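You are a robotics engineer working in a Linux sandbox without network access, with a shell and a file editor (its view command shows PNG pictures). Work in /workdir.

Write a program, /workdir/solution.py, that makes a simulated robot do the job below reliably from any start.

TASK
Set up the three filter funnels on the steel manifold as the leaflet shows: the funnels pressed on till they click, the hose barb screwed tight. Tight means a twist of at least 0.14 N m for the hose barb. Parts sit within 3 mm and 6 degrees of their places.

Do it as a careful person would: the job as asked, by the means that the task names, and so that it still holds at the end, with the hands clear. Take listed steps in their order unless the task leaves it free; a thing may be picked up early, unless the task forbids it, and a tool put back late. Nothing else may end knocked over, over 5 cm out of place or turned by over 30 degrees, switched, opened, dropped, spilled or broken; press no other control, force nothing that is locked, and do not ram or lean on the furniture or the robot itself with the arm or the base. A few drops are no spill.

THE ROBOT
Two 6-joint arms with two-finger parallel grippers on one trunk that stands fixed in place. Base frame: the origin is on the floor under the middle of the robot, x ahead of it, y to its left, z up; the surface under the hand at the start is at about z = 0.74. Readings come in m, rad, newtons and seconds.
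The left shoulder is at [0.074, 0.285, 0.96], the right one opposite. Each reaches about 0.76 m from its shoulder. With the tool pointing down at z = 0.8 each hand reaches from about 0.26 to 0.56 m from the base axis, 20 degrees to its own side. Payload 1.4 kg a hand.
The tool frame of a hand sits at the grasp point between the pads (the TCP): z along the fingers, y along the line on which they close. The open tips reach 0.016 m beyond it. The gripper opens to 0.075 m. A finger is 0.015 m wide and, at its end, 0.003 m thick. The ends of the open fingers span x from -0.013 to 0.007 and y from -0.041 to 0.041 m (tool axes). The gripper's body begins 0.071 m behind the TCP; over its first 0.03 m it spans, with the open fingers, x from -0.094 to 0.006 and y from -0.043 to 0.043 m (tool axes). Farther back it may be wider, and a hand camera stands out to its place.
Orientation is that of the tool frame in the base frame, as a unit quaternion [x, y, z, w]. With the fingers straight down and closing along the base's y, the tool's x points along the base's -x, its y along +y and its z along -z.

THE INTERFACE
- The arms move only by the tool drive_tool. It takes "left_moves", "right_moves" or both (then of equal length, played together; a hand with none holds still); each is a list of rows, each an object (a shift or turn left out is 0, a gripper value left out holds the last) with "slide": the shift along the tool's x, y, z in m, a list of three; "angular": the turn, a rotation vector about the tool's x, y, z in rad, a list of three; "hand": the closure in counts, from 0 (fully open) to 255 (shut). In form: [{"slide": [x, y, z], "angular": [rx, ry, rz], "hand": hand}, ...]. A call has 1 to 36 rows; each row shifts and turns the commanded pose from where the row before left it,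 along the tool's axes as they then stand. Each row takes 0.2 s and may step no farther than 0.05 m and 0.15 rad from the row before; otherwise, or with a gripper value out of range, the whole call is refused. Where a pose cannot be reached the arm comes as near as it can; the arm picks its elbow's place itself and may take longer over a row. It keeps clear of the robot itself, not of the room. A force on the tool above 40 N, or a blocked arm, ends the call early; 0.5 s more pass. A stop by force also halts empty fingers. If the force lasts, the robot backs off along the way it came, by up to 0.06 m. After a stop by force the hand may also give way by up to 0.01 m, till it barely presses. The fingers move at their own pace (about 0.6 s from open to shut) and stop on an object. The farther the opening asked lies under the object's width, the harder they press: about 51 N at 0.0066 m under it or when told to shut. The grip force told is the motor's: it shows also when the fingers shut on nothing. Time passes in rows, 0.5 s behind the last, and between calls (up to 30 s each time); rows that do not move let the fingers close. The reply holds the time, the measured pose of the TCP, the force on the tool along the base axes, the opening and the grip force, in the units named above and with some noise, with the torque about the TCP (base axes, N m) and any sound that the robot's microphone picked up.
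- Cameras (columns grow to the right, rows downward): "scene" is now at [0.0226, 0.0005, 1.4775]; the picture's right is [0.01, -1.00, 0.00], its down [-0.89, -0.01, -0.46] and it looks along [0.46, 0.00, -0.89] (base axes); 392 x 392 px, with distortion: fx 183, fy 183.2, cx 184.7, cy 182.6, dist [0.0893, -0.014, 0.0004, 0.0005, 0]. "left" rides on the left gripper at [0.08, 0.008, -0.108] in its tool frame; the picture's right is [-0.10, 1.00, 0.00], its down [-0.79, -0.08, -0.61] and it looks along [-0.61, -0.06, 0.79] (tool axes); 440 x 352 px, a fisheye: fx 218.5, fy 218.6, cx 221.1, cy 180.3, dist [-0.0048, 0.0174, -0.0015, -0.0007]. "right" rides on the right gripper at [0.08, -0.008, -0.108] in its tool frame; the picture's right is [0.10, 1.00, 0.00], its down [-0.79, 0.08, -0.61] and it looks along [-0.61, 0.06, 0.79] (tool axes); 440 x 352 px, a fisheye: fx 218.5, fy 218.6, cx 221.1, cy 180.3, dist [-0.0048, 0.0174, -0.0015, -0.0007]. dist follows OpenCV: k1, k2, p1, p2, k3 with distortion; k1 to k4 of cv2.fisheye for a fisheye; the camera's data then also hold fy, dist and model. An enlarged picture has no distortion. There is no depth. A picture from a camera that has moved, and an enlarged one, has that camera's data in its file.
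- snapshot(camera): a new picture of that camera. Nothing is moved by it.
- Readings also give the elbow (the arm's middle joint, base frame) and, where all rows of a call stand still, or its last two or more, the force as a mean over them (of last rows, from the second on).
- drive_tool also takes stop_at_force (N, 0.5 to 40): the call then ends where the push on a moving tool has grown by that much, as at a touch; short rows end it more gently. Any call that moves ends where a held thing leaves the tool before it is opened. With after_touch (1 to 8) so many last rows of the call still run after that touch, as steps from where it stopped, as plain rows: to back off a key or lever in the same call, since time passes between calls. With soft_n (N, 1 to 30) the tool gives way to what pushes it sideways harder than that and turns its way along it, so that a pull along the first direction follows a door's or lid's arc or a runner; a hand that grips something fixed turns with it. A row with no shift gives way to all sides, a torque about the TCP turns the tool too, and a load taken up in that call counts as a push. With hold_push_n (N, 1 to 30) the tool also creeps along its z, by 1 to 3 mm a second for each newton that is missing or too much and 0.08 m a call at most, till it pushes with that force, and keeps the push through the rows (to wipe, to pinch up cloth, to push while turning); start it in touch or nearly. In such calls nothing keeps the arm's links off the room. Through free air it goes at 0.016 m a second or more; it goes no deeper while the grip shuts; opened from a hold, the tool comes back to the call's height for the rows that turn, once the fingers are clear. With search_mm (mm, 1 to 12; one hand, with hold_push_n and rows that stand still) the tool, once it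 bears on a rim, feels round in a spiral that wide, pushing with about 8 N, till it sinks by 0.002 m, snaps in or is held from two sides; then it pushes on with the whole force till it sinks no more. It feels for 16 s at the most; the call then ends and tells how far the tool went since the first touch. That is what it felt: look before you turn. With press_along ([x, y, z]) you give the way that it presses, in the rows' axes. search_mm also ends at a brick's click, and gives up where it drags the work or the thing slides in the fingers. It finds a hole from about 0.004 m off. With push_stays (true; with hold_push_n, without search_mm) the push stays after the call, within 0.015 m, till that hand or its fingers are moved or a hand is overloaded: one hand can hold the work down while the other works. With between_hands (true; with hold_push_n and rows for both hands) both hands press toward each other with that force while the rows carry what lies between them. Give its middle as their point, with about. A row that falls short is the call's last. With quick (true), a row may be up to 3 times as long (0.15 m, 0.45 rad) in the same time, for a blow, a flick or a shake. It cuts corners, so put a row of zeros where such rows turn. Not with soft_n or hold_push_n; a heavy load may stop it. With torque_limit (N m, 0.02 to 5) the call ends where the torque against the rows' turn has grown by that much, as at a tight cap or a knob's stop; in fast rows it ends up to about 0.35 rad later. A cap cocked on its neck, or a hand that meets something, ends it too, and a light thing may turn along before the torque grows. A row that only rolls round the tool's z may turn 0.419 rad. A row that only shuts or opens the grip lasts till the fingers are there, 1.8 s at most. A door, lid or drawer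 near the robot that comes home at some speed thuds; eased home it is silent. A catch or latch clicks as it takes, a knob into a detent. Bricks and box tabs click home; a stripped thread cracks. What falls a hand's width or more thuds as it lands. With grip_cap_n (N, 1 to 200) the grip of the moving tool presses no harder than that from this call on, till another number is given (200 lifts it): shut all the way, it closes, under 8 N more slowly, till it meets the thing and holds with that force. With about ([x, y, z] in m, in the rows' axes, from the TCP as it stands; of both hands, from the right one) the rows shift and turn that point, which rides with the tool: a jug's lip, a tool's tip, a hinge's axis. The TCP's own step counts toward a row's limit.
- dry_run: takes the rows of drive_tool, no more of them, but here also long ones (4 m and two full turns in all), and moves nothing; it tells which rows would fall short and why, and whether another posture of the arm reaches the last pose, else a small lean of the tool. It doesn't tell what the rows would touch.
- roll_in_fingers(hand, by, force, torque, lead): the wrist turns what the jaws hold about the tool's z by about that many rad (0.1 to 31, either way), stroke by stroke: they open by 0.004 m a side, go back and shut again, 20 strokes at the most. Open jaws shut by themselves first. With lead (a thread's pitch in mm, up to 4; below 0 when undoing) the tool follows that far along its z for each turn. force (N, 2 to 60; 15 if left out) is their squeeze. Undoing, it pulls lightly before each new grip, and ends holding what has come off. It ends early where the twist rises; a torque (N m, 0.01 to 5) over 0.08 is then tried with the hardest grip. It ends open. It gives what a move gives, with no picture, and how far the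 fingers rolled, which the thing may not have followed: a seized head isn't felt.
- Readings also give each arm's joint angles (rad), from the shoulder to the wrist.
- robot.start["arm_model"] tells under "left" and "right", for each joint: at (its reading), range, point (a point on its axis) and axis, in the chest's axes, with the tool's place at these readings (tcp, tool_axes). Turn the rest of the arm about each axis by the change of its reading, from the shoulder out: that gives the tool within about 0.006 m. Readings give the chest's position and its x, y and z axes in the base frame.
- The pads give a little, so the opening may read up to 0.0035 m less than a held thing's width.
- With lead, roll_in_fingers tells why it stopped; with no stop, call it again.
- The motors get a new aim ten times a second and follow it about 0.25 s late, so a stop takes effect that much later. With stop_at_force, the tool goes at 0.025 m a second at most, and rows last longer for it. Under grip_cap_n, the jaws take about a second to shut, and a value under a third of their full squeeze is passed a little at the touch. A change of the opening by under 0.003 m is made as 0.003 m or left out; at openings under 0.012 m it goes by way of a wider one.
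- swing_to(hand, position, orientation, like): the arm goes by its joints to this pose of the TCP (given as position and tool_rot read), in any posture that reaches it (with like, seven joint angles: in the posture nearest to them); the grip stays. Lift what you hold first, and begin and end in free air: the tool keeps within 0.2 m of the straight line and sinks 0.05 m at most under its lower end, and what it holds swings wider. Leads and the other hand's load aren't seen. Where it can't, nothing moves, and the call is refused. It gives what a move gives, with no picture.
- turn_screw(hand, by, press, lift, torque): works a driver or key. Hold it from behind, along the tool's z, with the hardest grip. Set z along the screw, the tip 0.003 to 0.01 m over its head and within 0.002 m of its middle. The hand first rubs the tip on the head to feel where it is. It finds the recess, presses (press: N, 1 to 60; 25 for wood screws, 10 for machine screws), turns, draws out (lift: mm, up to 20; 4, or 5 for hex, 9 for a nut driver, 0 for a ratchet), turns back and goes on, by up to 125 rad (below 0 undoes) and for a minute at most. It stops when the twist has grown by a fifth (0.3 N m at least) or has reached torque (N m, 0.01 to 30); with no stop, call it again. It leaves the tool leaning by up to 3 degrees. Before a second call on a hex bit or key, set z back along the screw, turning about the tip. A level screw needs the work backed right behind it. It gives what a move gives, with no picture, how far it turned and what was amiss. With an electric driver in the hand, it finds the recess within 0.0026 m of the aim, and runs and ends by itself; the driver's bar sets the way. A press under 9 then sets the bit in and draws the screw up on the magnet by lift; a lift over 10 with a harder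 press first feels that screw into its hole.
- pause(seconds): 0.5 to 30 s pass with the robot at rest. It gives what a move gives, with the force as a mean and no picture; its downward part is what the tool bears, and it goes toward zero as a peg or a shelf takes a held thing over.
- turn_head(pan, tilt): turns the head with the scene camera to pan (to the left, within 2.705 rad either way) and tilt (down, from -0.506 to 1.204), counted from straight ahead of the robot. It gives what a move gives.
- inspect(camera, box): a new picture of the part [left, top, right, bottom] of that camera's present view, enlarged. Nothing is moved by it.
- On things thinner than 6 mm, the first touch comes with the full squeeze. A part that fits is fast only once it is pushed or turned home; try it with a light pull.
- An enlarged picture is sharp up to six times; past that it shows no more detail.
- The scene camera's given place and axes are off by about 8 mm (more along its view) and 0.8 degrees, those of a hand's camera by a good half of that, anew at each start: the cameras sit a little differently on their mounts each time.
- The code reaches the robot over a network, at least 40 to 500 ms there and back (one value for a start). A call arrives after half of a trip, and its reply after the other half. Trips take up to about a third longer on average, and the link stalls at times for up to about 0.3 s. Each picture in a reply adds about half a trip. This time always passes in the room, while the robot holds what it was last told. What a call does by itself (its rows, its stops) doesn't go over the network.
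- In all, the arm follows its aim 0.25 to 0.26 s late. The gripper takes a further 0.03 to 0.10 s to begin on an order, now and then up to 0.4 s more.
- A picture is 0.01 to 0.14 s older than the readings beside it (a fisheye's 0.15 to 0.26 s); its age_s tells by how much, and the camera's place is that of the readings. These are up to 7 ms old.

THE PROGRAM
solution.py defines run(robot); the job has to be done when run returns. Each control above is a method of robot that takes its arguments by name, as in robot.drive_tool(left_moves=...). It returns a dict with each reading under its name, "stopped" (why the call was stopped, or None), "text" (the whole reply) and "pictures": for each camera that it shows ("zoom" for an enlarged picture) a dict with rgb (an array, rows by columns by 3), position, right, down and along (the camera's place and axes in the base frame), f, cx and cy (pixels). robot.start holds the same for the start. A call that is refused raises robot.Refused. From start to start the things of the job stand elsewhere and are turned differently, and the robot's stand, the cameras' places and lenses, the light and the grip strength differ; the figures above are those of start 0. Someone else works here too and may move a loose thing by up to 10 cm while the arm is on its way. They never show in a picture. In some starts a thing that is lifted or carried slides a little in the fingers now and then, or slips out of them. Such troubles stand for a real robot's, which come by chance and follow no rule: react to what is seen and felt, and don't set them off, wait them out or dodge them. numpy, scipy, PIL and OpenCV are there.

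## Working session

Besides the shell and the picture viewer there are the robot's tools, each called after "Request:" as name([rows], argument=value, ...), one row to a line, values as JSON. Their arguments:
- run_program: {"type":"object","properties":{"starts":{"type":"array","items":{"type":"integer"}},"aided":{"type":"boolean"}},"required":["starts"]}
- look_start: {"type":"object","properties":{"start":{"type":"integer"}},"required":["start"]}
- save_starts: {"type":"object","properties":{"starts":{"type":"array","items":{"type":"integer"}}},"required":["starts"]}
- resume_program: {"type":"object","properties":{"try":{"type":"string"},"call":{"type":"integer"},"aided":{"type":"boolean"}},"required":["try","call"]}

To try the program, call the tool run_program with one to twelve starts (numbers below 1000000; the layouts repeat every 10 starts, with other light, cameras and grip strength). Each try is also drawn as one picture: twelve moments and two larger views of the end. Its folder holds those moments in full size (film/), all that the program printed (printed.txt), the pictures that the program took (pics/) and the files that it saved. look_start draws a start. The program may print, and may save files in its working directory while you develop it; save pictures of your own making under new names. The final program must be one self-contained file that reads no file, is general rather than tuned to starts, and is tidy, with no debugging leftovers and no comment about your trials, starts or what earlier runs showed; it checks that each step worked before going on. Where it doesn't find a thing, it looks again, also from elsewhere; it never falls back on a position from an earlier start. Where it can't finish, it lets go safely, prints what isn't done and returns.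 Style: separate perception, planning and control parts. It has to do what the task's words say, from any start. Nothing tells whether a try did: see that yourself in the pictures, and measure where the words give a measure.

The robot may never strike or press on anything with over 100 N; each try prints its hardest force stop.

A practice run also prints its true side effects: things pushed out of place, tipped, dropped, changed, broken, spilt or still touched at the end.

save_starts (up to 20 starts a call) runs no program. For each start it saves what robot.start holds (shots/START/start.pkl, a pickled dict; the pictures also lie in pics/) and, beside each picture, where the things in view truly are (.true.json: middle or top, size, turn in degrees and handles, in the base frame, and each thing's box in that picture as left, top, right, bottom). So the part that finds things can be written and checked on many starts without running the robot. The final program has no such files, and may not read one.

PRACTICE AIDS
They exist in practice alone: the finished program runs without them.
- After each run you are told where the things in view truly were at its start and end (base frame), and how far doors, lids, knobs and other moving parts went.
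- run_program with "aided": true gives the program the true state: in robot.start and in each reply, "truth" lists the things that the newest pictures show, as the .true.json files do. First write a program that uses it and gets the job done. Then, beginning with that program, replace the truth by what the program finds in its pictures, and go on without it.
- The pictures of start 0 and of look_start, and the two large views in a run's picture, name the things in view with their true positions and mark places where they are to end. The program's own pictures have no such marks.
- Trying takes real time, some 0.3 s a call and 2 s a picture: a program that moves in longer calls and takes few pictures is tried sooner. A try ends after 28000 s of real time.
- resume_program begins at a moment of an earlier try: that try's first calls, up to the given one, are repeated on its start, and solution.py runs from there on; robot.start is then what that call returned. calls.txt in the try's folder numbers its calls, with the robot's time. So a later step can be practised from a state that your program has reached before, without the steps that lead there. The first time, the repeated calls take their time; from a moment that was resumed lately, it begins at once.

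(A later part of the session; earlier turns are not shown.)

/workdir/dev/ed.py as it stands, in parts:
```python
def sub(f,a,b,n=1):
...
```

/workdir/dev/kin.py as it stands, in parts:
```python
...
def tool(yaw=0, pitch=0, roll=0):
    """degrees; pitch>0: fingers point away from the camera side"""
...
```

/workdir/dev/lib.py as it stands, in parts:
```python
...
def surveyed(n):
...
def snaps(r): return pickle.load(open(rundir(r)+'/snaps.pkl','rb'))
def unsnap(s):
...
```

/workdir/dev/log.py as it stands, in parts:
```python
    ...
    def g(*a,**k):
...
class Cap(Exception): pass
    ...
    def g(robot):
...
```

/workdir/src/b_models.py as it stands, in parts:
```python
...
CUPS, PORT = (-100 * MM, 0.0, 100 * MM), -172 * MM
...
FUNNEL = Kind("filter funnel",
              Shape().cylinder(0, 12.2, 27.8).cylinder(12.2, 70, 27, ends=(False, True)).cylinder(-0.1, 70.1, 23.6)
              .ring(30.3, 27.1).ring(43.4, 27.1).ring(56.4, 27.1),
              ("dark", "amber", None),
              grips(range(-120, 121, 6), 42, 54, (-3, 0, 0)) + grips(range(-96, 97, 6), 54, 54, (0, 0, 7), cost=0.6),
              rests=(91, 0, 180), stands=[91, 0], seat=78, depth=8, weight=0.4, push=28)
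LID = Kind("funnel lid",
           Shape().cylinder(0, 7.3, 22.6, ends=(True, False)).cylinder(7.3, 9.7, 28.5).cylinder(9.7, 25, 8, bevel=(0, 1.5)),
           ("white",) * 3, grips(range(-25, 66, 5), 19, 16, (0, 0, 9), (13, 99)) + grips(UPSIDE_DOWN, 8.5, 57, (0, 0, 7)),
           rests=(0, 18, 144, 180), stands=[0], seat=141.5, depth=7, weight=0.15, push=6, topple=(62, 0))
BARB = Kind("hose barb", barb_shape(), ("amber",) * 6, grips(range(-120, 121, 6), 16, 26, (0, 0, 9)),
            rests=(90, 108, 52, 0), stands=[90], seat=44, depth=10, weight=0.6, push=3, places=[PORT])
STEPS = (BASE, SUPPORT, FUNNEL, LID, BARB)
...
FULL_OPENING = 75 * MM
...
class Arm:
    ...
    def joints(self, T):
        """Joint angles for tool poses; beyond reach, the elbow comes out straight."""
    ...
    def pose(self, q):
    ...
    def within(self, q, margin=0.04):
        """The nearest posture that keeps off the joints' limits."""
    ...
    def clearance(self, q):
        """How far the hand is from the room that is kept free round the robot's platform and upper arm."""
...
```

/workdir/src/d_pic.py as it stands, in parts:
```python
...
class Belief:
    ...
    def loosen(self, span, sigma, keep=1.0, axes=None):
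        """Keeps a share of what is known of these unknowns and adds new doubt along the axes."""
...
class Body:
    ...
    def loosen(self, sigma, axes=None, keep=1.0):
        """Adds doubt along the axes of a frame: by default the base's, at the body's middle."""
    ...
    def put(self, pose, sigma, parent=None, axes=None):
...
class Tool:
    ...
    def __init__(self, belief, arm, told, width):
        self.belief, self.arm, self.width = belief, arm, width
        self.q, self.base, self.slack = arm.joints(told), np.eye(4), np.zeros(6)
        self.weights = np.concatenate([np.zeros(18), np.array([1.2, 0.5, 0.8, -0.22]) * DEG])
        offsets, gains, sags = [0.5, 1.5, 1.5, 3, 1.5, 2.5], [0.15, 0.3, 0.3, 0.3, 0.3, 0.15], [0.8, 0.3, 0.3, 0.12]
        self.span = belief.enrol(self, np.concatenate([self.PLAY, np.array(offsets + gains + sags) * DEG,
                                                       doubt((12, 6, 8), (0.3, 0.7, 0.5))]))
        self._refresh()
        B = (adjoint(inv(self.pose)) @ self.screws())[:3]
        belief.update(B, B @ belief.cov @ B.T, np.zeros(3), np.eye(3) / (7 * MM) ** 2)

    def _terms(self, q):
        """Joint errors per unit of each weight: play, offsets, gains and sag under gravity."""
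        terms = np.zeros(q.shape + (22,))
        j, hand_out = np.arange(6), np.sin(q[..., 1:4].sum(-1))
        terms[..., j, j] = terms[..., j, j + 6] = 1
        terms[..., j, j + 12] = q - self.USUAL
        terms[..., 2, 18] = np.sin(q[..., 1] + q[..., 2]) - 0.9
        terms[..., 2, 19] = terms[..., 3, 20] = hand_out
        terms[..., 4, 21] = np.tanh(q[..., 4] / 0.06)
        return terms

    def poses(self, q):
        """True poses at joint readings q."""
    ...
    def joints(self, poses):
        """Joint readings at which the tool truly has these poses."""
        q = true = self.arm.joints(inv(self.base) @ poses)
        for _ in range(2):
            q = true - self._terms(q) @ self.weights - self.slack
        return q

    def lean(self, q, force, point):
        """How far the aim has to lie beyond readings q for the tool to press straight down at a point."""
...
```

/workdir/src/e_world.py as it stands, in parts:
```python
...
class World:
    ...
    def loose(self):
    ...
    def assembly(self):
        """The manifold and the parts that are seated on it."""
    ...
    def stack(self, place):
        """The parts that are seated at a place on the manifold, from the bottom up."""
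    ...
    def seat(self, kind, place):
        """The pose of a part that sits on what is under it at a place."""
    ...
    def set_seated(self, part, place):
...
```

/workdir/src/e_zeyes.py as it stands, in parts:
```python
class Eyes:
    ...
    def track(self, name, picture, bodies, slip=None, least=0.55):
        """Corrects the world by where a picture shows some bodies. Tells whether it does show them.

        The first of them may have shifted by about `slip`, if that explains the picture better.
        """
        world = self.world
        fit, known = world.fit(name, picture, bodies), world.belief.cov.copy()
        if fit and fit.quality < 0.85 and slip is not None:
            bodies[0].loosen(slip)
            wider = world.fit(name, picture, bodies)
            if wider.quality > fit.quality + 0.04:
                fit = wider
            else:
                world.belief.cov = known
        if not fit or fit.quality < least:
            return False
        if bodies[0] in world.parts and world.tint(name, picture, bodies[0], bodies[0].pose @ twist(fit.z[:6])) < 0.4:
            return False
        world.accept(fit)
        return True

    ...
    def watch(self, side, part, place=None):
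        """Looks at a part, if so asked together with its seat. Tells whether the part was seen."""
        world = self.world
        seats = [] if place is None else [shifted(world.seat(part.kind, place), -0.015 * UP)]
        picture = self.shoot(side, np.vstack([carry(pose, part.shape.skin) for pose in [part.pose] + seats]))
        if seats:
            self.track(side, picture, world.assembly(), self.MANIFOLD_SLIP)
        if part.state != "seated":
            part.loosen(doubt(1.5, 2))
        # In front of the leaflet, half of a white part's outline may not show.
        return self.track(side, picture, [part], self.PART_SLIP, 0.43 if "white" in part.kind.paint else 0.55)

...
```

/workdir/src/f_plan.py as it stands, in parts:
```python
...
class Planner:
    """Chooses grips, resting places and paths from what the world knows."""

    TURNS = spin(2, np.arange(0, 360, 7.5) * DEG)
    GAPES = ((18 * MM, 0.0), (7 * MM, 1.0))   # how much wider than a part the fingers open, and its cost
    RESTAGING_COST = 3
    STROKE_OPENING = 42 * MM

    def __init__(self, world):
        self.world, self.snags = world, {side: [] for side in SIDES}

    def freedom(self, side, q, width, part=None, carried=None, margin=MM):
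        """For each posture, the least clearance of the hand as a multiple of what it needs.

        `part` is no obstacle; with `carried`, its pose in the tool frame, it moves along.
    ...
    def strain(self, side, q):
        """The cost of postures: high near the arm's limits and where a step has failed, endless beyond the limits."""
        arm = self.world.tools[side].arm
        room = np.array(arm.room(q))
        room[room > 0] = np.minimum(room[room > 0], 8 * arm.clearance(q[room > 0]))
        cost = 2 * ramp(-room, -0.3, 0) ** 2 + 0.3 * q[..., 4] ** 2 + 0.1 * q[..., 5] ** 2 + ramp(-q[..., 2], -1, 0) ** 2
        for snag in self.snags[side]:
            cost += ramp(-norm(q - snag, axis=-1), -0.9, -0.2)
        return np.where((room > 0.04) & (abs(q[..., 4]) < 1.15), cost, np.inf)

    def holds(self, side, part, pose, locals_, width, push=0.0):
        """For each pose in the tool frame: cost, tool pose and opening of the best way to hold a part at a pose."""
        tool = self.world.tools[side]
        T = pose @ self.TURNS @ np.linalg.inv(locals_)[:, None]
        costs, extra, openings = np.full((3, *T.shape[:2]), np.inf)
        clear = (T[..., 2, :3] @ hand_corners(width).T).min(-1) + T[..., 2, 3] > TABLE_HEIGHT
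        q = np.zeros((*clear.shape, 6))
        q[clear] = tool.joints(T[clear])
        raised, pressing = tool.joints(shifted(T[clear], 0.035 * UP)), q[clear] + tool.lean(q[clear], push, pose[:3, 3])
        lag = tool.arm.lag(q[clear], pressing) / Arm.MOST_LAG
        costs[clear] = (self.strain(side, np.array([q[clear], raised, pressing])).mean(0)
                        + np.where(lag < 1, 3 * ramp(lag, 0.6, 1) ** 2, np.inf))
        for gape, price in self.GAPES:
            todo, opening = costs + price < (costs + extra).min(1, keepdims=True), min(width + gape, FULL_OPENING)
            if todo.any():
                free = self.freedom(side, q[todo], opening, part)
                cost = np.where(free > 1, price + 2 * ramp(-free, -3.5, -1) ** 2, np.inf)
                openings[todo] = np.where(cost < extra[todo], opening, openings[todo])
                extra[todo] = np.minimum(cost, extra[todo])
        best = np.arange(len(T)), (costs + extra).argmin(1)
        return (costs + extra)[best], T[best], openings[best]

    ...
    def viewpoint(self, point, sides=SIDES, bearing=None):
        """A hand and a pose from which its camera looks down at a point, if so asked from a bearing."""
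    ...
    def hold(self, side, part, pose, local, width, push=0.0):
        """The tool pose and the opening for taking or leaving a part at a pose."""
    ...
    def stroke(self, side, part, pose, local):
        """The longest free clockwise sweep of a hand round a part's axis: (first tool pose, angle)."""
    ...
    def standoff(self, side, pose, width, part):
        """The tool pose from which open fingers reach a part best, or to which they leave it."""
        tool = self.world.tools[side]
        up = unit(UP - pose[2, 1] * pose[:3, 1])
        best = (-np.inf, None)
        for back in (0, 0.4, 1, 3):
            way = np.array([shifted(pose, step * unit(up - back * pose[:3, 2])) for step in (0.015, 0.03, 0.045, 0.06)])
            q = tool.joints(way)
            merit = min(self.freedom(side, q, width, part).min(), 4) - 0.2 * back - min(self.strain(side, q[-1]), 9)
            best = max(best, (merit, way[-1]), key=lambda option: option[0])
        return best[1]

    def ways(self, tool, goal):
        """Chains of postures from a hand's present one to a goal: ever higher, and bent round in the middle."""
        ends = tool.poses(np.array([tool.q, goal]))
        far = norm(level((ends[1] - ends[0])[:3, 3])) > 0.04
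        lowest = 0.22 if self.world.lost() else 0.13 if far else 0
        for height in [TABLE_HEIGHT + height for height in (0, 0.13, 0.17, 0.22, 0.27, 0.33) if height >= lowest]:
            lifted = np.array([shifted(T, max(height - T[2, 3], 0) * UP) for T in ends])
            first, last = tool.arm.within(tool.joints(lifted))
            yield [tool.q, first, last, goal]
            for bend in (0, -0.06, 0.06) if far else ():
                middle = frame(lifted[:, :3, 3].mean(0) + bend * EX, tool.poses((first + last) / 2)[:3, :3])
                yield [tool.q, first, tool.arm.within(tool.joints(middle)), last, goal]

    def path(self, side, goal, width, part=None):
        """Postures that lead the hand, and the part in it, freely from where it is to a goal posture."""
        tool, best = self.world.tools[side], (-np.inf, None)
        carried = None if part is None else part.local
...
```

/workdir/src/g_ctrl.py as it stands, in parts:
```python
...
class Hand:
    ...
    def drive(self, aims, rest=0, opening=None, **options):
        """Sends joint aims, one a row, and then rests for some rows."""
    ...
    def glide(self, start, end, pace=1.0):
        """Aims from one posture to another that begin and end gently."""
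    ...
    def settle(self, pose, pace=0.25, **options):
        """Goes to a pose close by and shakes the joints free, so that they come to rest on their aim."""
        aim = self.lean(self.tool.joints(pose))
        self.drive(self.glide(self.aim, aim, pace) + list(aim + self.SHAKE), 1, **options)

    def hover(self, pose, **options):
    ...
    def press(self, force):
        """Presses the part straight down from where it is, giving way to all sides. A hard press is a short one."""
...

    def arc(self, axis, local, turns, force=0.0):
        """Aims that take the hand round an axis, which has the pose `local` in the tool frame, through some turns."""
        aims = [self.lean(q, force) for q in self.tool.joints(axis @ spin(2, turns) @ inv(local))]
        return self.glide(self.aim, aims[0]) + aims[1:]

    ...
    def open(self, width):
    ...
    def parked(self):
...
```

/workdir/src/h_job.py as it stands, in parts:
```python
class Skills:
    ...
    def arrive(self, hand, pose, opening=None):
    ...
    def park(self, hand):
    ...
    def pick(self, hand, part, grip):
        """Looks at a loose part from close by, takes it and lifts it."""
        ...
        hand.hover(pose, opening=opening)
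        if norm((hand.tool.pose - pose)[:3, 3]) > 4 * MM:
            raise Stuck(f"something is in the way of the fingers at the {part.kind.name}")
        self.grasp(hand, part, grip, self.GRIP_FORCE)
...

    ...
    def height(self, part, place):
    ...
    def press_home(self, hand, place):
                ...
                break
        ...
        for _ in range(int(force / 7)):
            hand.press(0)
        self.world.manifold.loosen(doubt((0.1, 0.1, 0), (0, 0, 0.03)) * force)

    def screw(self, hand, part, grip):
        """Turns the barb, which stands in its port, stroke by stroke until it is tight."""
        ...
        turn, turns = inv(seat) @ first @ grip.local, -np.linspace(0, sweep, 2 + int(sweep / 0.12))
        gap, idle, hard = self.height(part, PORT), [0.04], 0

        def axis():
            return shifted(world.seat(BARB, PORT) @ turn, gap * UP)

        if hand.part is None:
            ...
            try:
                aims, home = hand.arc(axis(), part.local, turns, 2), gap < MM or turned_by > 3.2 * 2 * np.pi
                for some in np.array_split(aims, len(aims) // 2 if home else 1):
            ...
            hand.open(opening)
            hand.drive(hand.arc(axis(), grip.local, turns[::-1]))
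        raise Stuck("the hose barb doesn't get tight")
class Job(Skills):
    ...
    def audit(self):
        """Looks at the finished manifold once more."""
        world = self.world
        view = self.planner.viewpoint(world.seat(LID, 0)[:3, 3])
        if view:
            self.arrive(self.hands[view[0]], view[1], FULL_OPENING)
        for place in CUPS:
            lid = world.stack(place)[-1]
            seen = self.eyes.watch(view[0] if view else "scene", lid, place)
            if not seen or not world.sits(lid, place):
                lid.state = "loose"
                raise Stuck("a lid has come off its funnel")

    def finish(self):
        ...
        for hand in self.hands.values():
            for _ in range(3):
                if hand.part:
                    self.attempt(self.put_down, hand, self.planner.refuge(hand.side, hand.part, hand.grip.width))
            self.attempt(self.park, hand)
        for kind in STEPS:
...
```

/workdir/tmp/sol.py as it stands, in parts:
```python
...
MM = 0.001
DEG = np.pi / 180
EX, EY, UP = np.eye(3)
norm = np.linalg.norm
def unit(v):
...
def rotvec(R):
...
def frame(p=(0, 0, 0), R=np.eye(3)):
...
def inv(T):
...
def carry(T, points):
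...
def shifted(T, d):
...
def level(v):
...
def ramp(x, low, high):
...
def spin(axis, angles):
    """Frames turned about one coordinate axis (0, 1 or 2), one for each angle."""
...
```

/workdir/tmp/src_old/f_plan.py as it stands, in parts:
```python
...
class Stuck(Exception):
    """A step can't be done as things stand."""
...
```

View /workdir/tmp/a.png

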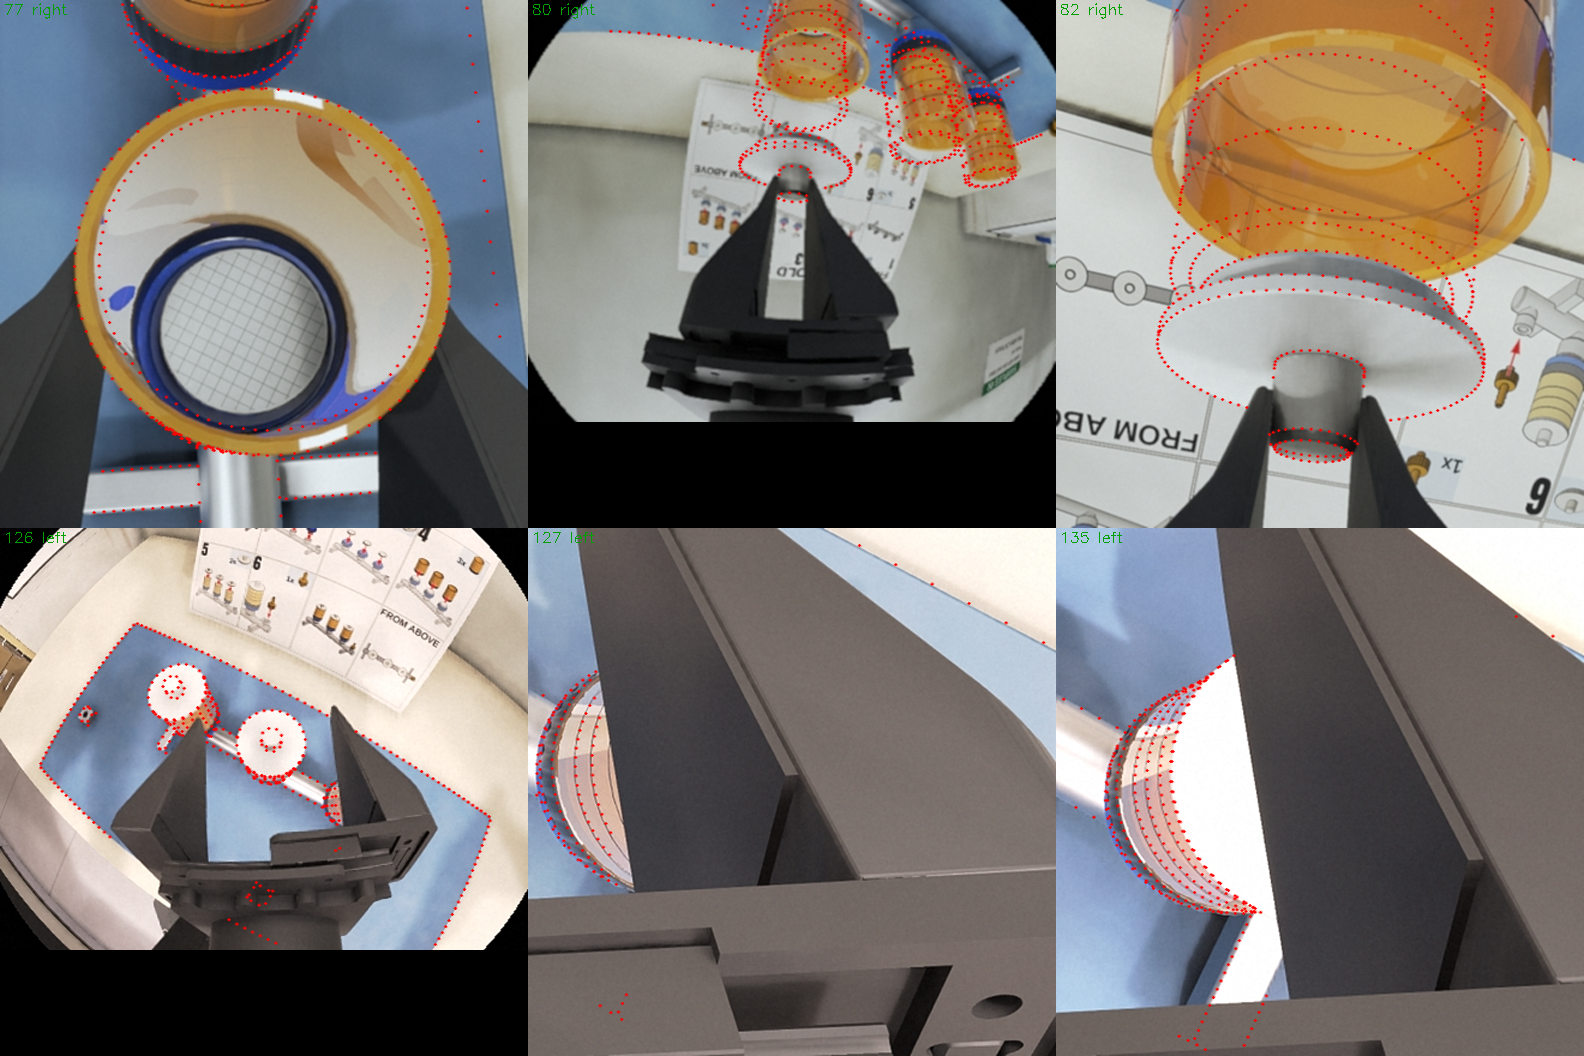

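```bash
cd /workdir && cat > dev/t8.py <<'E'
exec(open('/workdir/dev/lib.py').read())
np.set_printoptions(precision=2)
for r,ks in (('027_start7',range(1,26)),('027_start3',range(5,16))):
  S=snaps(r)
  for k in ks:
    j=unsnap(S[k])
    for h in j.hands.values():
        if not h.parked(): print(k,S[k][0],h.side[0],h.tool.q,h.tool.pose[:3,3]*1e3,'clr %.0f'%(h.arm.clearance(h.tool.q)*1e3),'free %.2f'%j.planner.freedom(h.side,h.tool.q[None],h.tool.width,h.part,h.part and h.part.local,.014)[0],h.part and h.part.kind.name)
E
OMP_NUM_THREADS=1 python3 dev/t8.py
```

```text
1 step l [-0.35  0.92  0.75  0.77  0.02  0.04] [618.94  88.6  882.2 ] clr 234 free 5.01 None
2 step r [ 0.5   0.93  0.73  0.59 -0.02 -0.02] [617.05 -16.28 885.97] clr 251 free 5.18 None
3 step r [0.39 0.72 1.12 0.41 0.15 0.15] [ 613.94 -113.9   882.53] clr 246 free 6.24 None
4 step r [ 0.36  0.85  0.72  0.85 -0.   -0.05] [ 606.61 -117.12  904.18] clr 223 free 5.37 None
5 step l [-0.35  0.9   0.7   0.84  0.02  0.04] [618.65  89.24 905.34] clr 223 free 5.21 None
6 step r [ 0.51  0.91  0.68  0.65 -0.02 -0.02] [614.68 -16.8  905.78] clr 251 free 5.51 None
7 step r [ 0.87  1.22  0.49 -0.04  1.14  0.22] [616.98  90.3  932.87] clr 236 free 2.11 None
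8 recover r [-0.2   1.04  0.9   1.01 -0.22  1.36] [ 570.75 -339.75  772.88] clr 222 free 0.26 None
9 step r [-0.2   0.92  0.9   1.13 -0.22  1.36] [ 562.33 -338.39  825.04] clr 217 free 1.22 None
10 step r [0.71 0.85 1.05 0.04 0.93 0.41] [617.   -14.24 918.58] clr 230 free 0.84 None
11 step r [ 0.11  1.29  0.28  1.34 -0.83  1.86] [ 609.19 -106.78  878.72] clr 203 free -1.08 None
12 recover r [ 0.11  1.29  0.28  1.34 -0.83  1.86] [ 609.19 -106.78  878.72] clr 203 free -1.08 None
13 step r [ 0.04  1.29  0.29  1.56 -0.85  1.76] [ 583.8  -142.55  879.77] clr 190 free -0.09 None
14 recover r [0.37 0.79 0.8  0.69 0.07 0.05] [ 626.06 -112.07  925.96] clr 247 free -0.03 funnel lid
15 step r [0.37 0.8  0.65 0.83 0.06 0.05] [ 625.4  -111.87  961.58] clr 225 free 5.56 funnel lid
16 recover r [ 0.3   0.81  0.78  0.7  -0.24 -0.3 ] [ 628.83 -114.45  925.31] clr 242 free -0.06 funnel lid
17 step r [ 0.3   0.83  0.6   0.87 -0.24 -0.3 ] [ 627.68 -114.34  960.37] clr 224 free 5.08 funnel lid
18 step r [ 0.31  0.39  1.82  0.12 -0.04 -0.07] [ 498.76 -172.6   832.38] clr 169 free 4.94 None
19 step r [0.53 0.75 0.66 1.02 0.71 0.78] [ 587.86 -116.3   981.02] clr 220 free 7.78 None
20 recover l [ 0.01  0.24  2.12 -0.02 -0.02  0.02] [456.91 302.26 840.65] clr 126 free 4.56 None
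21 step l [ 0.01  0.08  2.01  0.24 -0.02  0.02] [456.35 302.16 897.02] clr 126 free 7.31 None
22 step l [-0.5   0.86  0.56  0.93  0.07  0.08] [584.17  -5.1  968.61] clr 207 free 7.43 None
23 step l [-0.37  0.77  0.69  0.88 -0.02 -0.01] [609.81  81.52 972.79] clr 217 free 6.35 None
24 step l [-0.66  1.04  0.65  0.98 -0.07  0.17] [513.84 -33.44 825.13] clr 199 free 1.01 None
25 step r [ 0.1   0.61  1.54  0.11 -0.51 -0.36] [ 580.29 -198.32  842.51] clr 232 free 1.13 None
5 step r [ 0.54  0.76  0.81  1.28 -0.02  0.04] [468.98 -61.51 907.26] clr 148 free 3.20 None
6 step l [-0.53  0.9   0.58  1.46  0.03  0.03] [470.7   42.35 908.33] clr 116 free 3.19 None
7 recover r [-0.44  1.17  0.65  1.33 -0.49  0.95] [ 538.05 -404.83  799.59] clr 157 free 0.78 filter funnel
8 step r [-0.44  1.12  0.61  1.41 -0.49  0.95] [ 537.63 -405.    830.24] clr 150 free 1.15 filter funnel
9 recover r [-0.44  1.12  0.61  1.41 -0.49  0.95] [ 537.63 -405.    830.24] clr 150 free 1.15 filter funnel
10 step r [-0.44  1.11  0.51  1.53 -0.49  0.95] [ 538.65 -405.52  862.  ] clr 141 free 1.10 filter funnel
11 step r [ 0.74  0.57  1.62  1.13  0.39 -0.75] [ 343.87 -178.27  833.04] clr 104 free 1.40 None
12 step l [ 0.02  0.87  1.    1.51  0.98 -1.32] [475.27 139.34 927.57] clr 167 free 1.01 None
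```

```bash
cd /workdir && cat > dev/t9.py <<'E'
exec(open('/workdir/dev/lib.py').read())
np.set_printoptions(precision=2)
S=snaps('027_start3')
def dbg(j,side,goal,width,part):
    pl=j.planner; tool=j.world.tools[side]; carried=part and part.local
    print('goal',goal,tool.poses(goal)[:3,3]*1e3,pl.freedom(side,np.array([tool.q,goal]),width,part,carried,.014),tool.arm.clearance(goal))
    for corners in list(pl.ways(tool,goal))[::4]:
        way = np.vstack([np.linspace(a, b, 2 + int(abs(b - a).max() / 0.04)) for a, b in zip(corners, corners[1:])])
        f=pl.freedom(side, way, width, part, carried, 0.014); k=f.argmin()
        print('  ',len(corners),'clr %.0f'%(tool.arm.clearance(way).min()*1e3),'%.2f'%f.min(),k,len(f),tool.poses(way[k])[:3,3]*1e3,corners[-2])
j=unsnap(S[8]); h=j.hands['right']; seat=j.world.seat(FUNNEL,.1)
pose,op=j.planner.hold('right',h.part,seat,h.grip.local,.054,28)
print(h.tool.joints(pose))
dbg(j,'right',h.arm.within(h.tool.joints(shifted(pose,.038*UP))),.054,h.part)
j=unsnap(S[14]); h=j.hands['right']; print([(k,x.parked(),x.tool.q) for k,x in j.hands.items()])
part=min(j.world.loose(),key=lambda p:norm(p.middle-[.46,-.346,.776])); grip=[g for g in FUNNEL.grips if round(g.pitch/DEG)==78][0]
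pose,op=j.planner.hold('right',part,part.pose,grip.local,.054); print(h.tool.joints(pose))
dbg(j,'right',h.arm.within(h.tool.joints(j.planner.standoff('right',pose,.075,part))),.075,None)
E
OMP_NUM_THREADS=1 python3 dev/t9.py
```

```text
[1.04 1.01 0.83 0.53 0.98 0.8 ]
goal [1.04 0.97 0.76 0.64 0.98 0.8 ] [473.77 139.85 903.23] [1.14 1.44] 0.1354899087517796
   4 clr 135 -2.91 20 45 [ 592.72 -204.68  831.23] [1.04 0.97 0.76 0.64 0.98 0.8 ]
   4 clr 131 -3.14 24 49 [ 598.07 -203.64  858.42] [1.04 0.96 0.74 0.66 0.98 0.8 ]
   4 clr 131 -3.28 26 56 [ 600.92 -203.16  870.46] [1.03 0.95 0.58 0.85 0.98 0.8 ]
   4 clr 131 -3.17 25 63 [ 601.   -217.97  913.83] [1.03 1.03 0.24 1.12 0.97 0.8 ]
   4 clr 112 -2.35 24 68 [ 582.91 -234.17  937.96] [1.03 1.04 0.24 1.34 0.97 0.8 ]
[('left', np.True_, array([ 1.2 ,  0.2 ,  1.43,  1.52,  0.01, -0.01])), ('right', np.True_, array([-1.2 ,  0.2 ,  1.41,  1.53,  0.  , -0.01]))]
[-0.04  1.07  0.85  1.37  0.14 -0.07]
goal [-0.02  0.99  0.77  1.54  0.13 -0.05] [ 463.04 -337.91  836.42] [9.   1.85] 0.1005714200407217
   4 clr 39 -0.45 32 48 [ 533.63 -339.57  885.31] [-0.02  1.13  0.24  1.7   0.13 -0.05]
   4 clr 40 -0.34 36 52 [ 538.08 -339.66  922.91] [-0.02  1.05  0.24  1.7   0.13 -0.05]
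   4 clr 40 -0.07 44 60 [ 539.38 -339.66  963.89] [-0.02  0.96  0.24  1.7   0.13 -0.05]
```

```bash
cd /workdir && cat > dev/t8.py <<'E'
exec(open('/workdir/dev/lib.py').read())
np.set_printoptions(precision=1)
for r,ks in (('027_start7',(1,3,6,7,9,10,11,14,18,19,24,25)),):
  S=snaps(r)
  for k in ks:
    j=unsnap(S[k]); t=j.world.tools['right']; m=j.world.manifold.pose
    print(k,t.weights[6:12]/DEG,t.weights[12:18]/DEG,t.weights[18:]/DEG,carry(t.base,t.arm.base)*1e3,rotvec(t.base[:3,:3])/DEG,'M',m[:2,3]*1e3,'%.1f'%(m[1,0]/DEG),'B',j.world.board.pose[:2,3]*1e3)
import json
for f in sorted(glob.glob('shots/*/pics/*.true.json')):
    d=json.load(open(f))
    for t in (d['things'] if isinstance(d,dict) and 'things' in d else d):
        if t['name'].split()[-1] not in('base','support','lid','funnel','barb','board','manifold') and int(f.split('/')[1])<10: print(f[6:9],f[-16:-10],{k:v for k,v in t.items() if k!='box'})
E
OMP_NUM_THREADS=1 python3 dev/t8.py | cut -c1-200
```

```text
1 [-0.9  1.3 -2.7  7.9 -0.9 -1. ] [-0.  -0.4 -0.2  0.5  0.   0. ] [ 1.1  0.5  0.7 -0.2] [  68.5 -303.4  954. ] [-0.2  0.1 -0.9] M [622.3 -12.7] -0.1 B [572.8 -28.3]
3 [-0.6  1.9 -3.3  8.1 -1.  -0.2] [-0.1 -0.6 -0.5  0.3  0.   0. ] [ 0.2  0.6  1.  -0.1] [  67.9 -308.4  952.6] [-0.  -0.3 -0.6] M [622.5 -13.3] -0.3 B [572.7 -28.3]
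6 [-0.6  2.  -3.2  8.2 -1.2 -0.2] [-0.1 -0.5 -0.5  0.4  0.   0. ] [-0.5  0.5  1.3 -0.1] [  68.9 -308.9  951.5] [-0.  -0.6 -0.6] M [623.8 -12.6] -0.1 B [573.  -28.3]
7 [-0.5  1.9 -3.1  8.2 -1.3 -0.2] [-0.2 -0.4 -0.5  0.5 -0.2  0. ] [-0.4  0.5  1.3 -0. ] [  69.5 -309.2  950.4] [ 0.  -0.7 -0.5] M [623.7 -12.6] -0.2 B [573.  -28.2]
9 [-0.6  2.  -3.1  8.2 -1.3 -0.3] [-0.2 -0.4 -0.5  0.4 -0.2  0. ] [-0.5  0.5  1.2 -0. ] [  69.3 -308.9  950.7] [ 0.  -0.7 -0.6] M [623.8 -12.5] -0.1 B [573.  -28.2]
10 [-0.6  2.1 -3.3  8.3 -1.3 -0.2] [-0.2 -0.4 -0.5  0.5 -0.2  0. ] [-0.6  0.5  1.2 -0. ] [  68.8 -309.   950.9] [-0.  -0.7 -0.6] M [619.7 -15.1] -1.1 B [573.  -28.2]
11 [-0.5  2.3 -3.5  8.5 -1.4 -0.1] [-0.4 -0.3 -0.5  0.6 -0.3  0. ] [-1.2  0.4  1.3 -0. ] [  68.8 -310.2  951. ] [ 0.  -0.8 -0.5] M [630.4  -6.9] 1.0 B [572.9 -28.1]
14 [-0.5  2.3 -3.4  8.5 -1.4 -0.2] [-0.4 -0.3 -0.5  0.6 -0.3  0.1] [-1.1  0.4  1.3 -0. ] [  69.  -310.3  951.2] [ 0.  -0.8 -0.5] M [629.1 -10.4] 1.3 B [572.9 -28.1]
18 [-0.5  2.3 -3.4  8.4 -1.4 -0.2] [-0.4 -0.3 -0.5  0.6 -0.3  0.1] [-0.9  0.4  1.3 -0. ] [  69.  -310.2  951.4] [ 0.  -0.8 -0.5] M [627.1 -14.5] 1.0 B [573.  -28.2]
19 [-0.5  2.3 -3.3  8.3 -1.4 -0.2] [-0.4 -0.4 -0.5  0.6 -0.4  0.1] [-1.   0.4  1.3 -0. ] [  69.  -310.4  951.7] [ 0.  -0.8 -0.5] M [604.3 -20. ] -5.5 B [572.9 -28.3]
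24 [-0.5  2.4 -3.2  8.3 -1.4 -0.2] [-0.4 -0.4 -0.5  0.5 -0.4  0.1] [-1.1  0.4  1.2 -0. ] [  69.  -310.7  952.3] [ 0.  -0.8 -0.5] M [607.8 -18.5] -5.2 B [572.7 -28.5]
25 [-0.4  2.8 -3.5  8.5 -1.4 -0. ] [-0.4 -0.3 -0.5  0.5 -0.3  0. ] [-1.3  0.1  1.2 -0. ] [  68.2 -311.7  953.5] [ 0.1 -0.8 -0.4] M [620.3  -8.5] -1.7 B [572.5 -28.3]
```

```bash
cd /workdir && cat > tmp/e.py <<'E'
exec(open('dev/ed.py').read())
sub('src/d_pic.py','''        j, hand_out = np.arange(6), np.sin(q[..., 1:4].sum(-1))
''','''        j, pitch = np.arange(6), q[..., 1:4].sum(-1)
        hand_out, hand_aside = np.sin(pitch) * (0.4 + 0.6 * np.cos(q[..., 4])), np.cos(pitch) * np.sin(q[..., 4])
''')
sub('src/d_pic.py','''        terms[..., 4, 21] = np.tanh(q[..., 4] / 0.06)
''','''        terms[..., 4, 20], terms[..., 4, 21] = 0.6 * hand_aside, np.tanh(hand_aside / 0.06)
''')
sub('src/d_pic.py','np.array([1.2, 0.5, 0.8, -0.22])','np.array([0.8, 0.5, 0.9, 0.15])')
P='src/f_plan.py'
sub(P,'''        cost = 2 * ramp(-room, -0.3, 0) ** 2 + 0.3 * q[..., 4] ** 2 + 0.1 * q[..., 5] ** 2 + ramp(-q[..., 2], -1, 0) ** 2
''','''        stretch = ramp(-q[..., 2], -0.95, -0.2)
        cost = 2 * ramp(-room, -0.3, 0) ** 2 + 4 * stretch ** 2 + 0.8 * q[..., 4] ** 2 + 0.1 * q[..., 5] ** 2
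''')
sub(P,'tool.joints(shifted(T[clear], 0.035 * UP))','tool.joints(shifted(T[clear], 0.05 * UP))')
sub(P,'''            way = np.array([shifted(pose, step * unit(up - back * pose[:3, 2])) for step in (0.015, 0.03, 0.045, 0.06)])
            q = tool.joints(way)
            merit = min(self.freedom(side, q, width, part).min(), 4) - 0.2 * back - min(self.strain(side, q[-1]), 9)
            best = max(best, (merit, way[-1]), key=lambda option: option[0])
''','''            wanted = shifted(pose, 0.06 * unit(up - back * pose[:3, 2]))
            q = np.linspace(tool.joints(pose), tool.arm.within(tool.joints(wanted), 0.05), 5)[1:]
            reached = tool.poses(q[-1])
            cost = 0.2 * back + min(self.strain(side, q[-1]), 9) + norm((reached - wanted)[:3, 3]) / (3 * MM)
            best = max(best, (min(self.freedom(side, q, width, part).min(), 4) - cost, reached), key=lambda way: way[0])
''')
sub(P,'''ever higher, and bent round in the middle."""''','''ever higher, and drawn in on the way."""''')
sub(P,'''            for bend in (0, -0.06, 0.06) if far else ():
                middle = frame(lifted[:, :3, 3].mean(0) + bend * EX, tool.poses((first + last) / 2)[:3, :3])
                yield [tool.q, first, tool.arm.within(tool.joints(middle)), last, goal]
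''','''            for bend in (0, -0.06, 0.06) if far else ():
                middle = frame(lifted[:, :3, 3].mean(0) + bend * EX, tool.poses((first + last) / 2)[:3, :3])
                yield [tool.q, first, tool.arm.within(tool.joints(middle)), last, goal]
        for rise, tuck in itertools.product((0.03, 0.08, 0), self.TUCKS):
            first, last = tool.arm.within(tool.joints(shifted(ends, rise * UP)))
            yield [tool.q, first, np.append(first[0], tuck), np.append(last[0], tuck), last, goal]
''')
sub(P,'''    RESTAGING_COST = 3
''','''    TUCKS = ((0.3, 1.3, 1.2, 0, 0), (0, 1.5, 1.2, 0, 0))   # postures, but for the swivel, that clear all on the table
    RESTAGING_COST = 3
''')
Z='src/e_zeyes.py'
sub(Z,'''        fit, known = world.fit(name, picture, bodies), world.belief.cov.copy()
        if fit and fit.quality < 0.85 and slip is not None:
            bodies[0].loosen(slip)
            wider = world.fit(name, picture, bodies)
            if wider.quality > fit.quality + 0.04:
                fit = wider
            else:
                world.belief.cov = known
''','''        fit = world.fit(name, picture, bodies)
        for scale, enough, gain in ((1, 0.85, 0.04), (3.5, 0.62, 0.15)):
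            if fit and fit.quality < enough and slip is not None:
                known = world.belief.cov.copy()
                bodies[0].loosen(scale * slip)
                wider = world.fit(name, picture, bodies)
                if wider.quality > max(fit.quality + gain, least):
                    fit = wider
                else:
                    world.belief.cov = known
''')
sub(Z,'''by about `slip`, if that explains''','''by `slip` or a few times that, if this explains''')
sub(Z,'''        if seats:
            self.track(side, picture, world.assembly(), self.MANIFOLD_SLIP)
''','''        if seats and not self.track(side, picture, world.assembly(), self.MANIFOLD_SLIP):
            fit = world.fit(side, picture, world.assembly())
            if fit and fit.quality < 0.4:
                world.manifold.state = "lost"
                raise Stuck("the manifold is no longer where it was")
''')
G='src/g_ctrl.py'
sub(G,'''        aim = self.lean(self.tool.joints(pose))
        self.drive(self.glide(self.aim, aim, pace) + list(aim + self.SHAKE), 1, **options)
''','''        goal = self.arm.within(self.tool.joints(pose))
        aim = self.lean(goal)
        self.drive(self.glide(self.aim, aim, pace) + list(aim + self.SHAKE), 1, **options)
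        return self.tool.q - goal
''')
sub(G,'''        """Goes to a pose close by and shakes the joints free, so that they come to rest on their aim."""''','''        """Goes to a pose close by and shakes the joints free. Returns by how much they still miss it."""''')
sub(G,'''        for _ in range(2):
            self.settle(pose, **options)
            self.aim = self.aim + 0.5 * np.clip(self.tool.q - self.tool.joints(pose), -2 * self.FRICTION, 2 * self.FRICTION)
''','''        for _ in range(3):
            miss = self.settle(pose, **options)
            self.aim = self.aim + 0.4 * np.clip(miss, -2 * self.FRICTION, 2 * self.FRICTION)
''')
sub(G,'''    def arc(self, axis, local, turns, force=0.0):
        """Aims that take the hand round an axis, which has the pose `local` in the tool frame, through some turns."""
        aims = [self.lean(q, force) for q in self.tool.joints(axis @ spin(2, turns) @ inv(local))]
''','''    def trace(self, poses, force=0.0):
        """Aims that take the hand through some poses that lie close together."""
        aims = [self.lean(q, force) for q in self.arm.within(self.tool.joints(poses))]
''')
J='src/h_job.py'
sub(J,'[:3, 3]) > 4 * MM:\n            raise Stuck(f"something','[:3, 3]) > 5 * MM:\n            raise Stuck(f"something')
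sub(J,'''        gap, idle, hard = self.height(part, PORT), [0.04], 0

        def axis():
            return shifted(world.seat(BARB, PORT) @ turn, gap * UP)
''','''        gap, idle, hard, drift = self.height(part, PORT), [0.04], 0, np.zeros(3)

        def axis():
            return shifted(world.seat(BARB, PORT) @ turn, gap * UP)

        def arc(local):
            """Tool poses round the barb, bent toward where it drew the hand in the strokes before."""
            return shifted(axis() @ spin(2, turns) @ inv(local), np.linspace(0 * drift, drift, len(turns)))
''')
sub(J,'hand.arc(axis(), part.local, turns, 2)','hand.trace(arc(part.local), 2)')
sub(J,'''                hand.press(0)
            finally:
                part.put(axis()''','''                hand.press(0)
                drift += 0.6 * (level((part.pose - axis())[:3, 3]) - drift)
            finally:
                part.put(axis()''')
sub(J,'hand.drive(hand.arc(axis(), grip.local, turns[::-1]))','hand.drive(hand.trace(arc(grip.local)[::-1]))')
sub(J,'''        """Looks at the finished manifold once more."""
        world = self.world
        view = self.planner.viewpoint(world.seat(LID, 0)[:3, 3])
        if view:
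            self.arrive(self.hands[view[0]], view[1], FULL_OPENING)
        for place in CUPS:
            lid = world.stack(place)[-1]
            seen = self.eyes.watch(view[0] if view else "scene", lid, place)
            if not seen or not world.sits(lid, place):
                lid.state = "loose"
                raise Stuck("a lid has come off its funnel")
''','''        """Looks at the top of each stack once more: with the head camera and, in doubt, from close by."""
        world = self.world
        for place in CUPS:
            lid = world.stack(place)[-1]
            for hand in self.hands.values():
                self.park(hand)
            sits = self.eyes.watch("scene", lid, place) and world.sits(lid, place)
            view = not sits and self.planner.viewpoint(lid.middle)
            if view:
                world.set_seated(lid, place)
                self.arrive(self.hands[view[0]], view[1], FULL_OPENING)
                sits = self.eyes.watch(view[0], lid, place) and world.sits(lid, place)
            if not sits:
                lid.state = "loose"
                raise Stuck("a lid has come off its funnel")
''')
E
python3 tmp/e.py && python3 build.py log && OMP_NUM_THREADS=1 python3 dev/t9.py; cat > dev/t10.py <<'E'
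exec(open('/workdir/dev/lib.py').read())
for n in sys.argv[1:]:
    w=surveyed(n); pl=Planner(w); parts=list(w.parts)
    for kind in STEPS[:4]:
        for y in CUPS: w.set_seated([p for p in w.parts if p.kind is kind and p.state!='seated'][0],y)
    b=w.parts[-1]; seat=w.seat(BARB,PORT); o=''
    for g in BARB.grips:
        if 0<g.pitch<100*DEG:
            T,s=pl.stroke('right',b,seat,g.local)
            if s: o+=' %d:%d(%.1f,%.1f)'%(round(g.pitch/DEG),s/DEG,*w.tools['right'].joints(T)[[2,4]])
    print(n,o)
E
OMP_NUM_THREADS=1 python3 dev/t10.py 0 1 5 6 7
```

```text
[1.02 0.92 1.03 0.27 0.87 0.63]
goal [1.02 0.87 0.98 0.38 0.87 0.63] [473.76 139.69 903.23] [1.13 1.44] 0.1362051021401867
   4 clr 136 -2.99 20 45 [ 596.67 -203.14  830.67] [1.02 0.87 0.98 0.38 0.87 0.63]
   4 clr 131 -3.27 24 49 [ 602.97 -202.    858.02] [1.02 0.86 0.97 0.4  0.87 0.63]
   4 clr 131 -3.42 25 55 [ 604.36 -216.63  870.27] [1.02 0.82 0.84 0.57 0.87 0.63]
   4 clr 131 -3.26 25 60 [ 605.52 -216.4   916.58] [1.02 0.81 0.65 0.76 0.87 0.62]
   4 clr 124 -2.73 25 71 [ 592.37 -217.76  940.97] [1.02 1.03 0.24 1.21 0.87 0.62]
   6 clr 54 1.11 1 94 [ 538.09 -404.7   840.59] [1.02 0.83 0.92 0.48 0.87 0.63]
   6 clr 52 1.13 0 90 [ 537.84 -404.58  830.62] [1.02 0.87 0.98 0.38 0.87 0.63]
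[('left', np.True_, array([ 1.2 ,  0.2 ,  1.43,  1.52,  0.01, -0.01])), ('right', np.True_, array([-1.2 ,  0.2 ,  1.41,  1.53,  0.  , -0.01]))]
[-0.04  1.07  0.85  1.37  0.13 -0.07]
goal [-0.02  0.99  0.77  1.54  0.13 -0.05] [ 463.03 -337.91  836.42] [9.   1.85] 0.10054230646682263
   4 clr 40 -0.45 32 48 [ 533.63 -339.57  885.31] [-0.02  1.13  0.24  1.7   0.13 -0.05]
   4 clr 40 -0.34 36 52 [ 538.09 -339.66  922.91] [-0.02  1.05  0.24  1.7   0.13 -0.05]
   4 clr 40 -0.07 44 60 [ 539.39 -339.66  963.89] [-0.02  0.96  0.24  1.7   0.13 -0.05]
   6 clr 35 1.83 68 70 [ 463.32 -337.91  846.38] [-0.02  0.96  0.69  1.64  0.13 -0.05]
   6 clr 34 1.85 63 64 [ 463.03 -337.91  836.42] [-0.02  0.99  0.77  1.54  0.13 -0.05]
0  36:14(1.3,-0.6) 42:59(0.9,-0.7) 48:67(1.0,-0.8) 54:75(1.1,-0.9) 60:90(1.1,-1.0)
1  36:14(1.3,-0.6) 42:45(1.1,-0.7) 48:52(1.2,-0.8) 54:67(1.1,-0.9) 60:75(1.3,-1.0)
5  42:22(0.7,-0.7) 48:37(0.8,-0.8) 54:52(0.8,-0.9) 60:67(0.9,-1.0)
6  36:14(0.8,-0.6) 42:37(0.8,-0.7) 48:52(0.8,-0.8) 54:67(0.7,-0.9) 60:75(1.0,-1.1)
7  42:7(0.7,-0.6) 48:29(0.6,-0.8) 54:45(0.7,-0.9) 60:59(0.8,-1.0)
```

```bash
cd /workdir && ls && wc -l src/*.py solution.py && cat dev/s.sh && ls -d */ | head -50
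```

```text
build.py
dev
mont.py
pics
runs
shots
solution.py
src
start0
tmp
   254 src/a_geom.py
   212 src/b_models.py
   366 src/d_pic.py
   241 src/e_world.py
    95 src/e_zeyes.py
   258 src/f_plan.py
   113 src/g_ctrl.py
   366 src/h_job.py
  2005 solution.py
  3910 total
#!/bin/bash
# short digest of runs: dev/s.sh 020
for d in runs/$1*; do echo "== $d"; grep -oE "^PICK.* t [0-9.]+|^PUT[^t]*tilt [0-9]+|Trying again.*|Going on.*|Not done.*|SITS False.*|The three.*|Traceback.*|HEARD [a-z]+" $d/printed.txt | sed -E 's/PICK (filter|funnel|hose) /\n/; s/ pitch//; s/\[[^]]*\]//; s/Trying again/!!/; s/HEARD //; s/the (right|left) arm stopped short: //; s/(right|left) hand out of reach, approached as far as the arm can: row [0-9, ]+/OOR/; s/\(1 is at the shoulder\).*//; s/; the commanded.*//' | tr '\n' ' ' | sed -E 's/  +/ | /g' | cut -c1-${2:-2500}; echo; done
dev/
pics/
runs/
shots/
src/
start0/
tmp/
```

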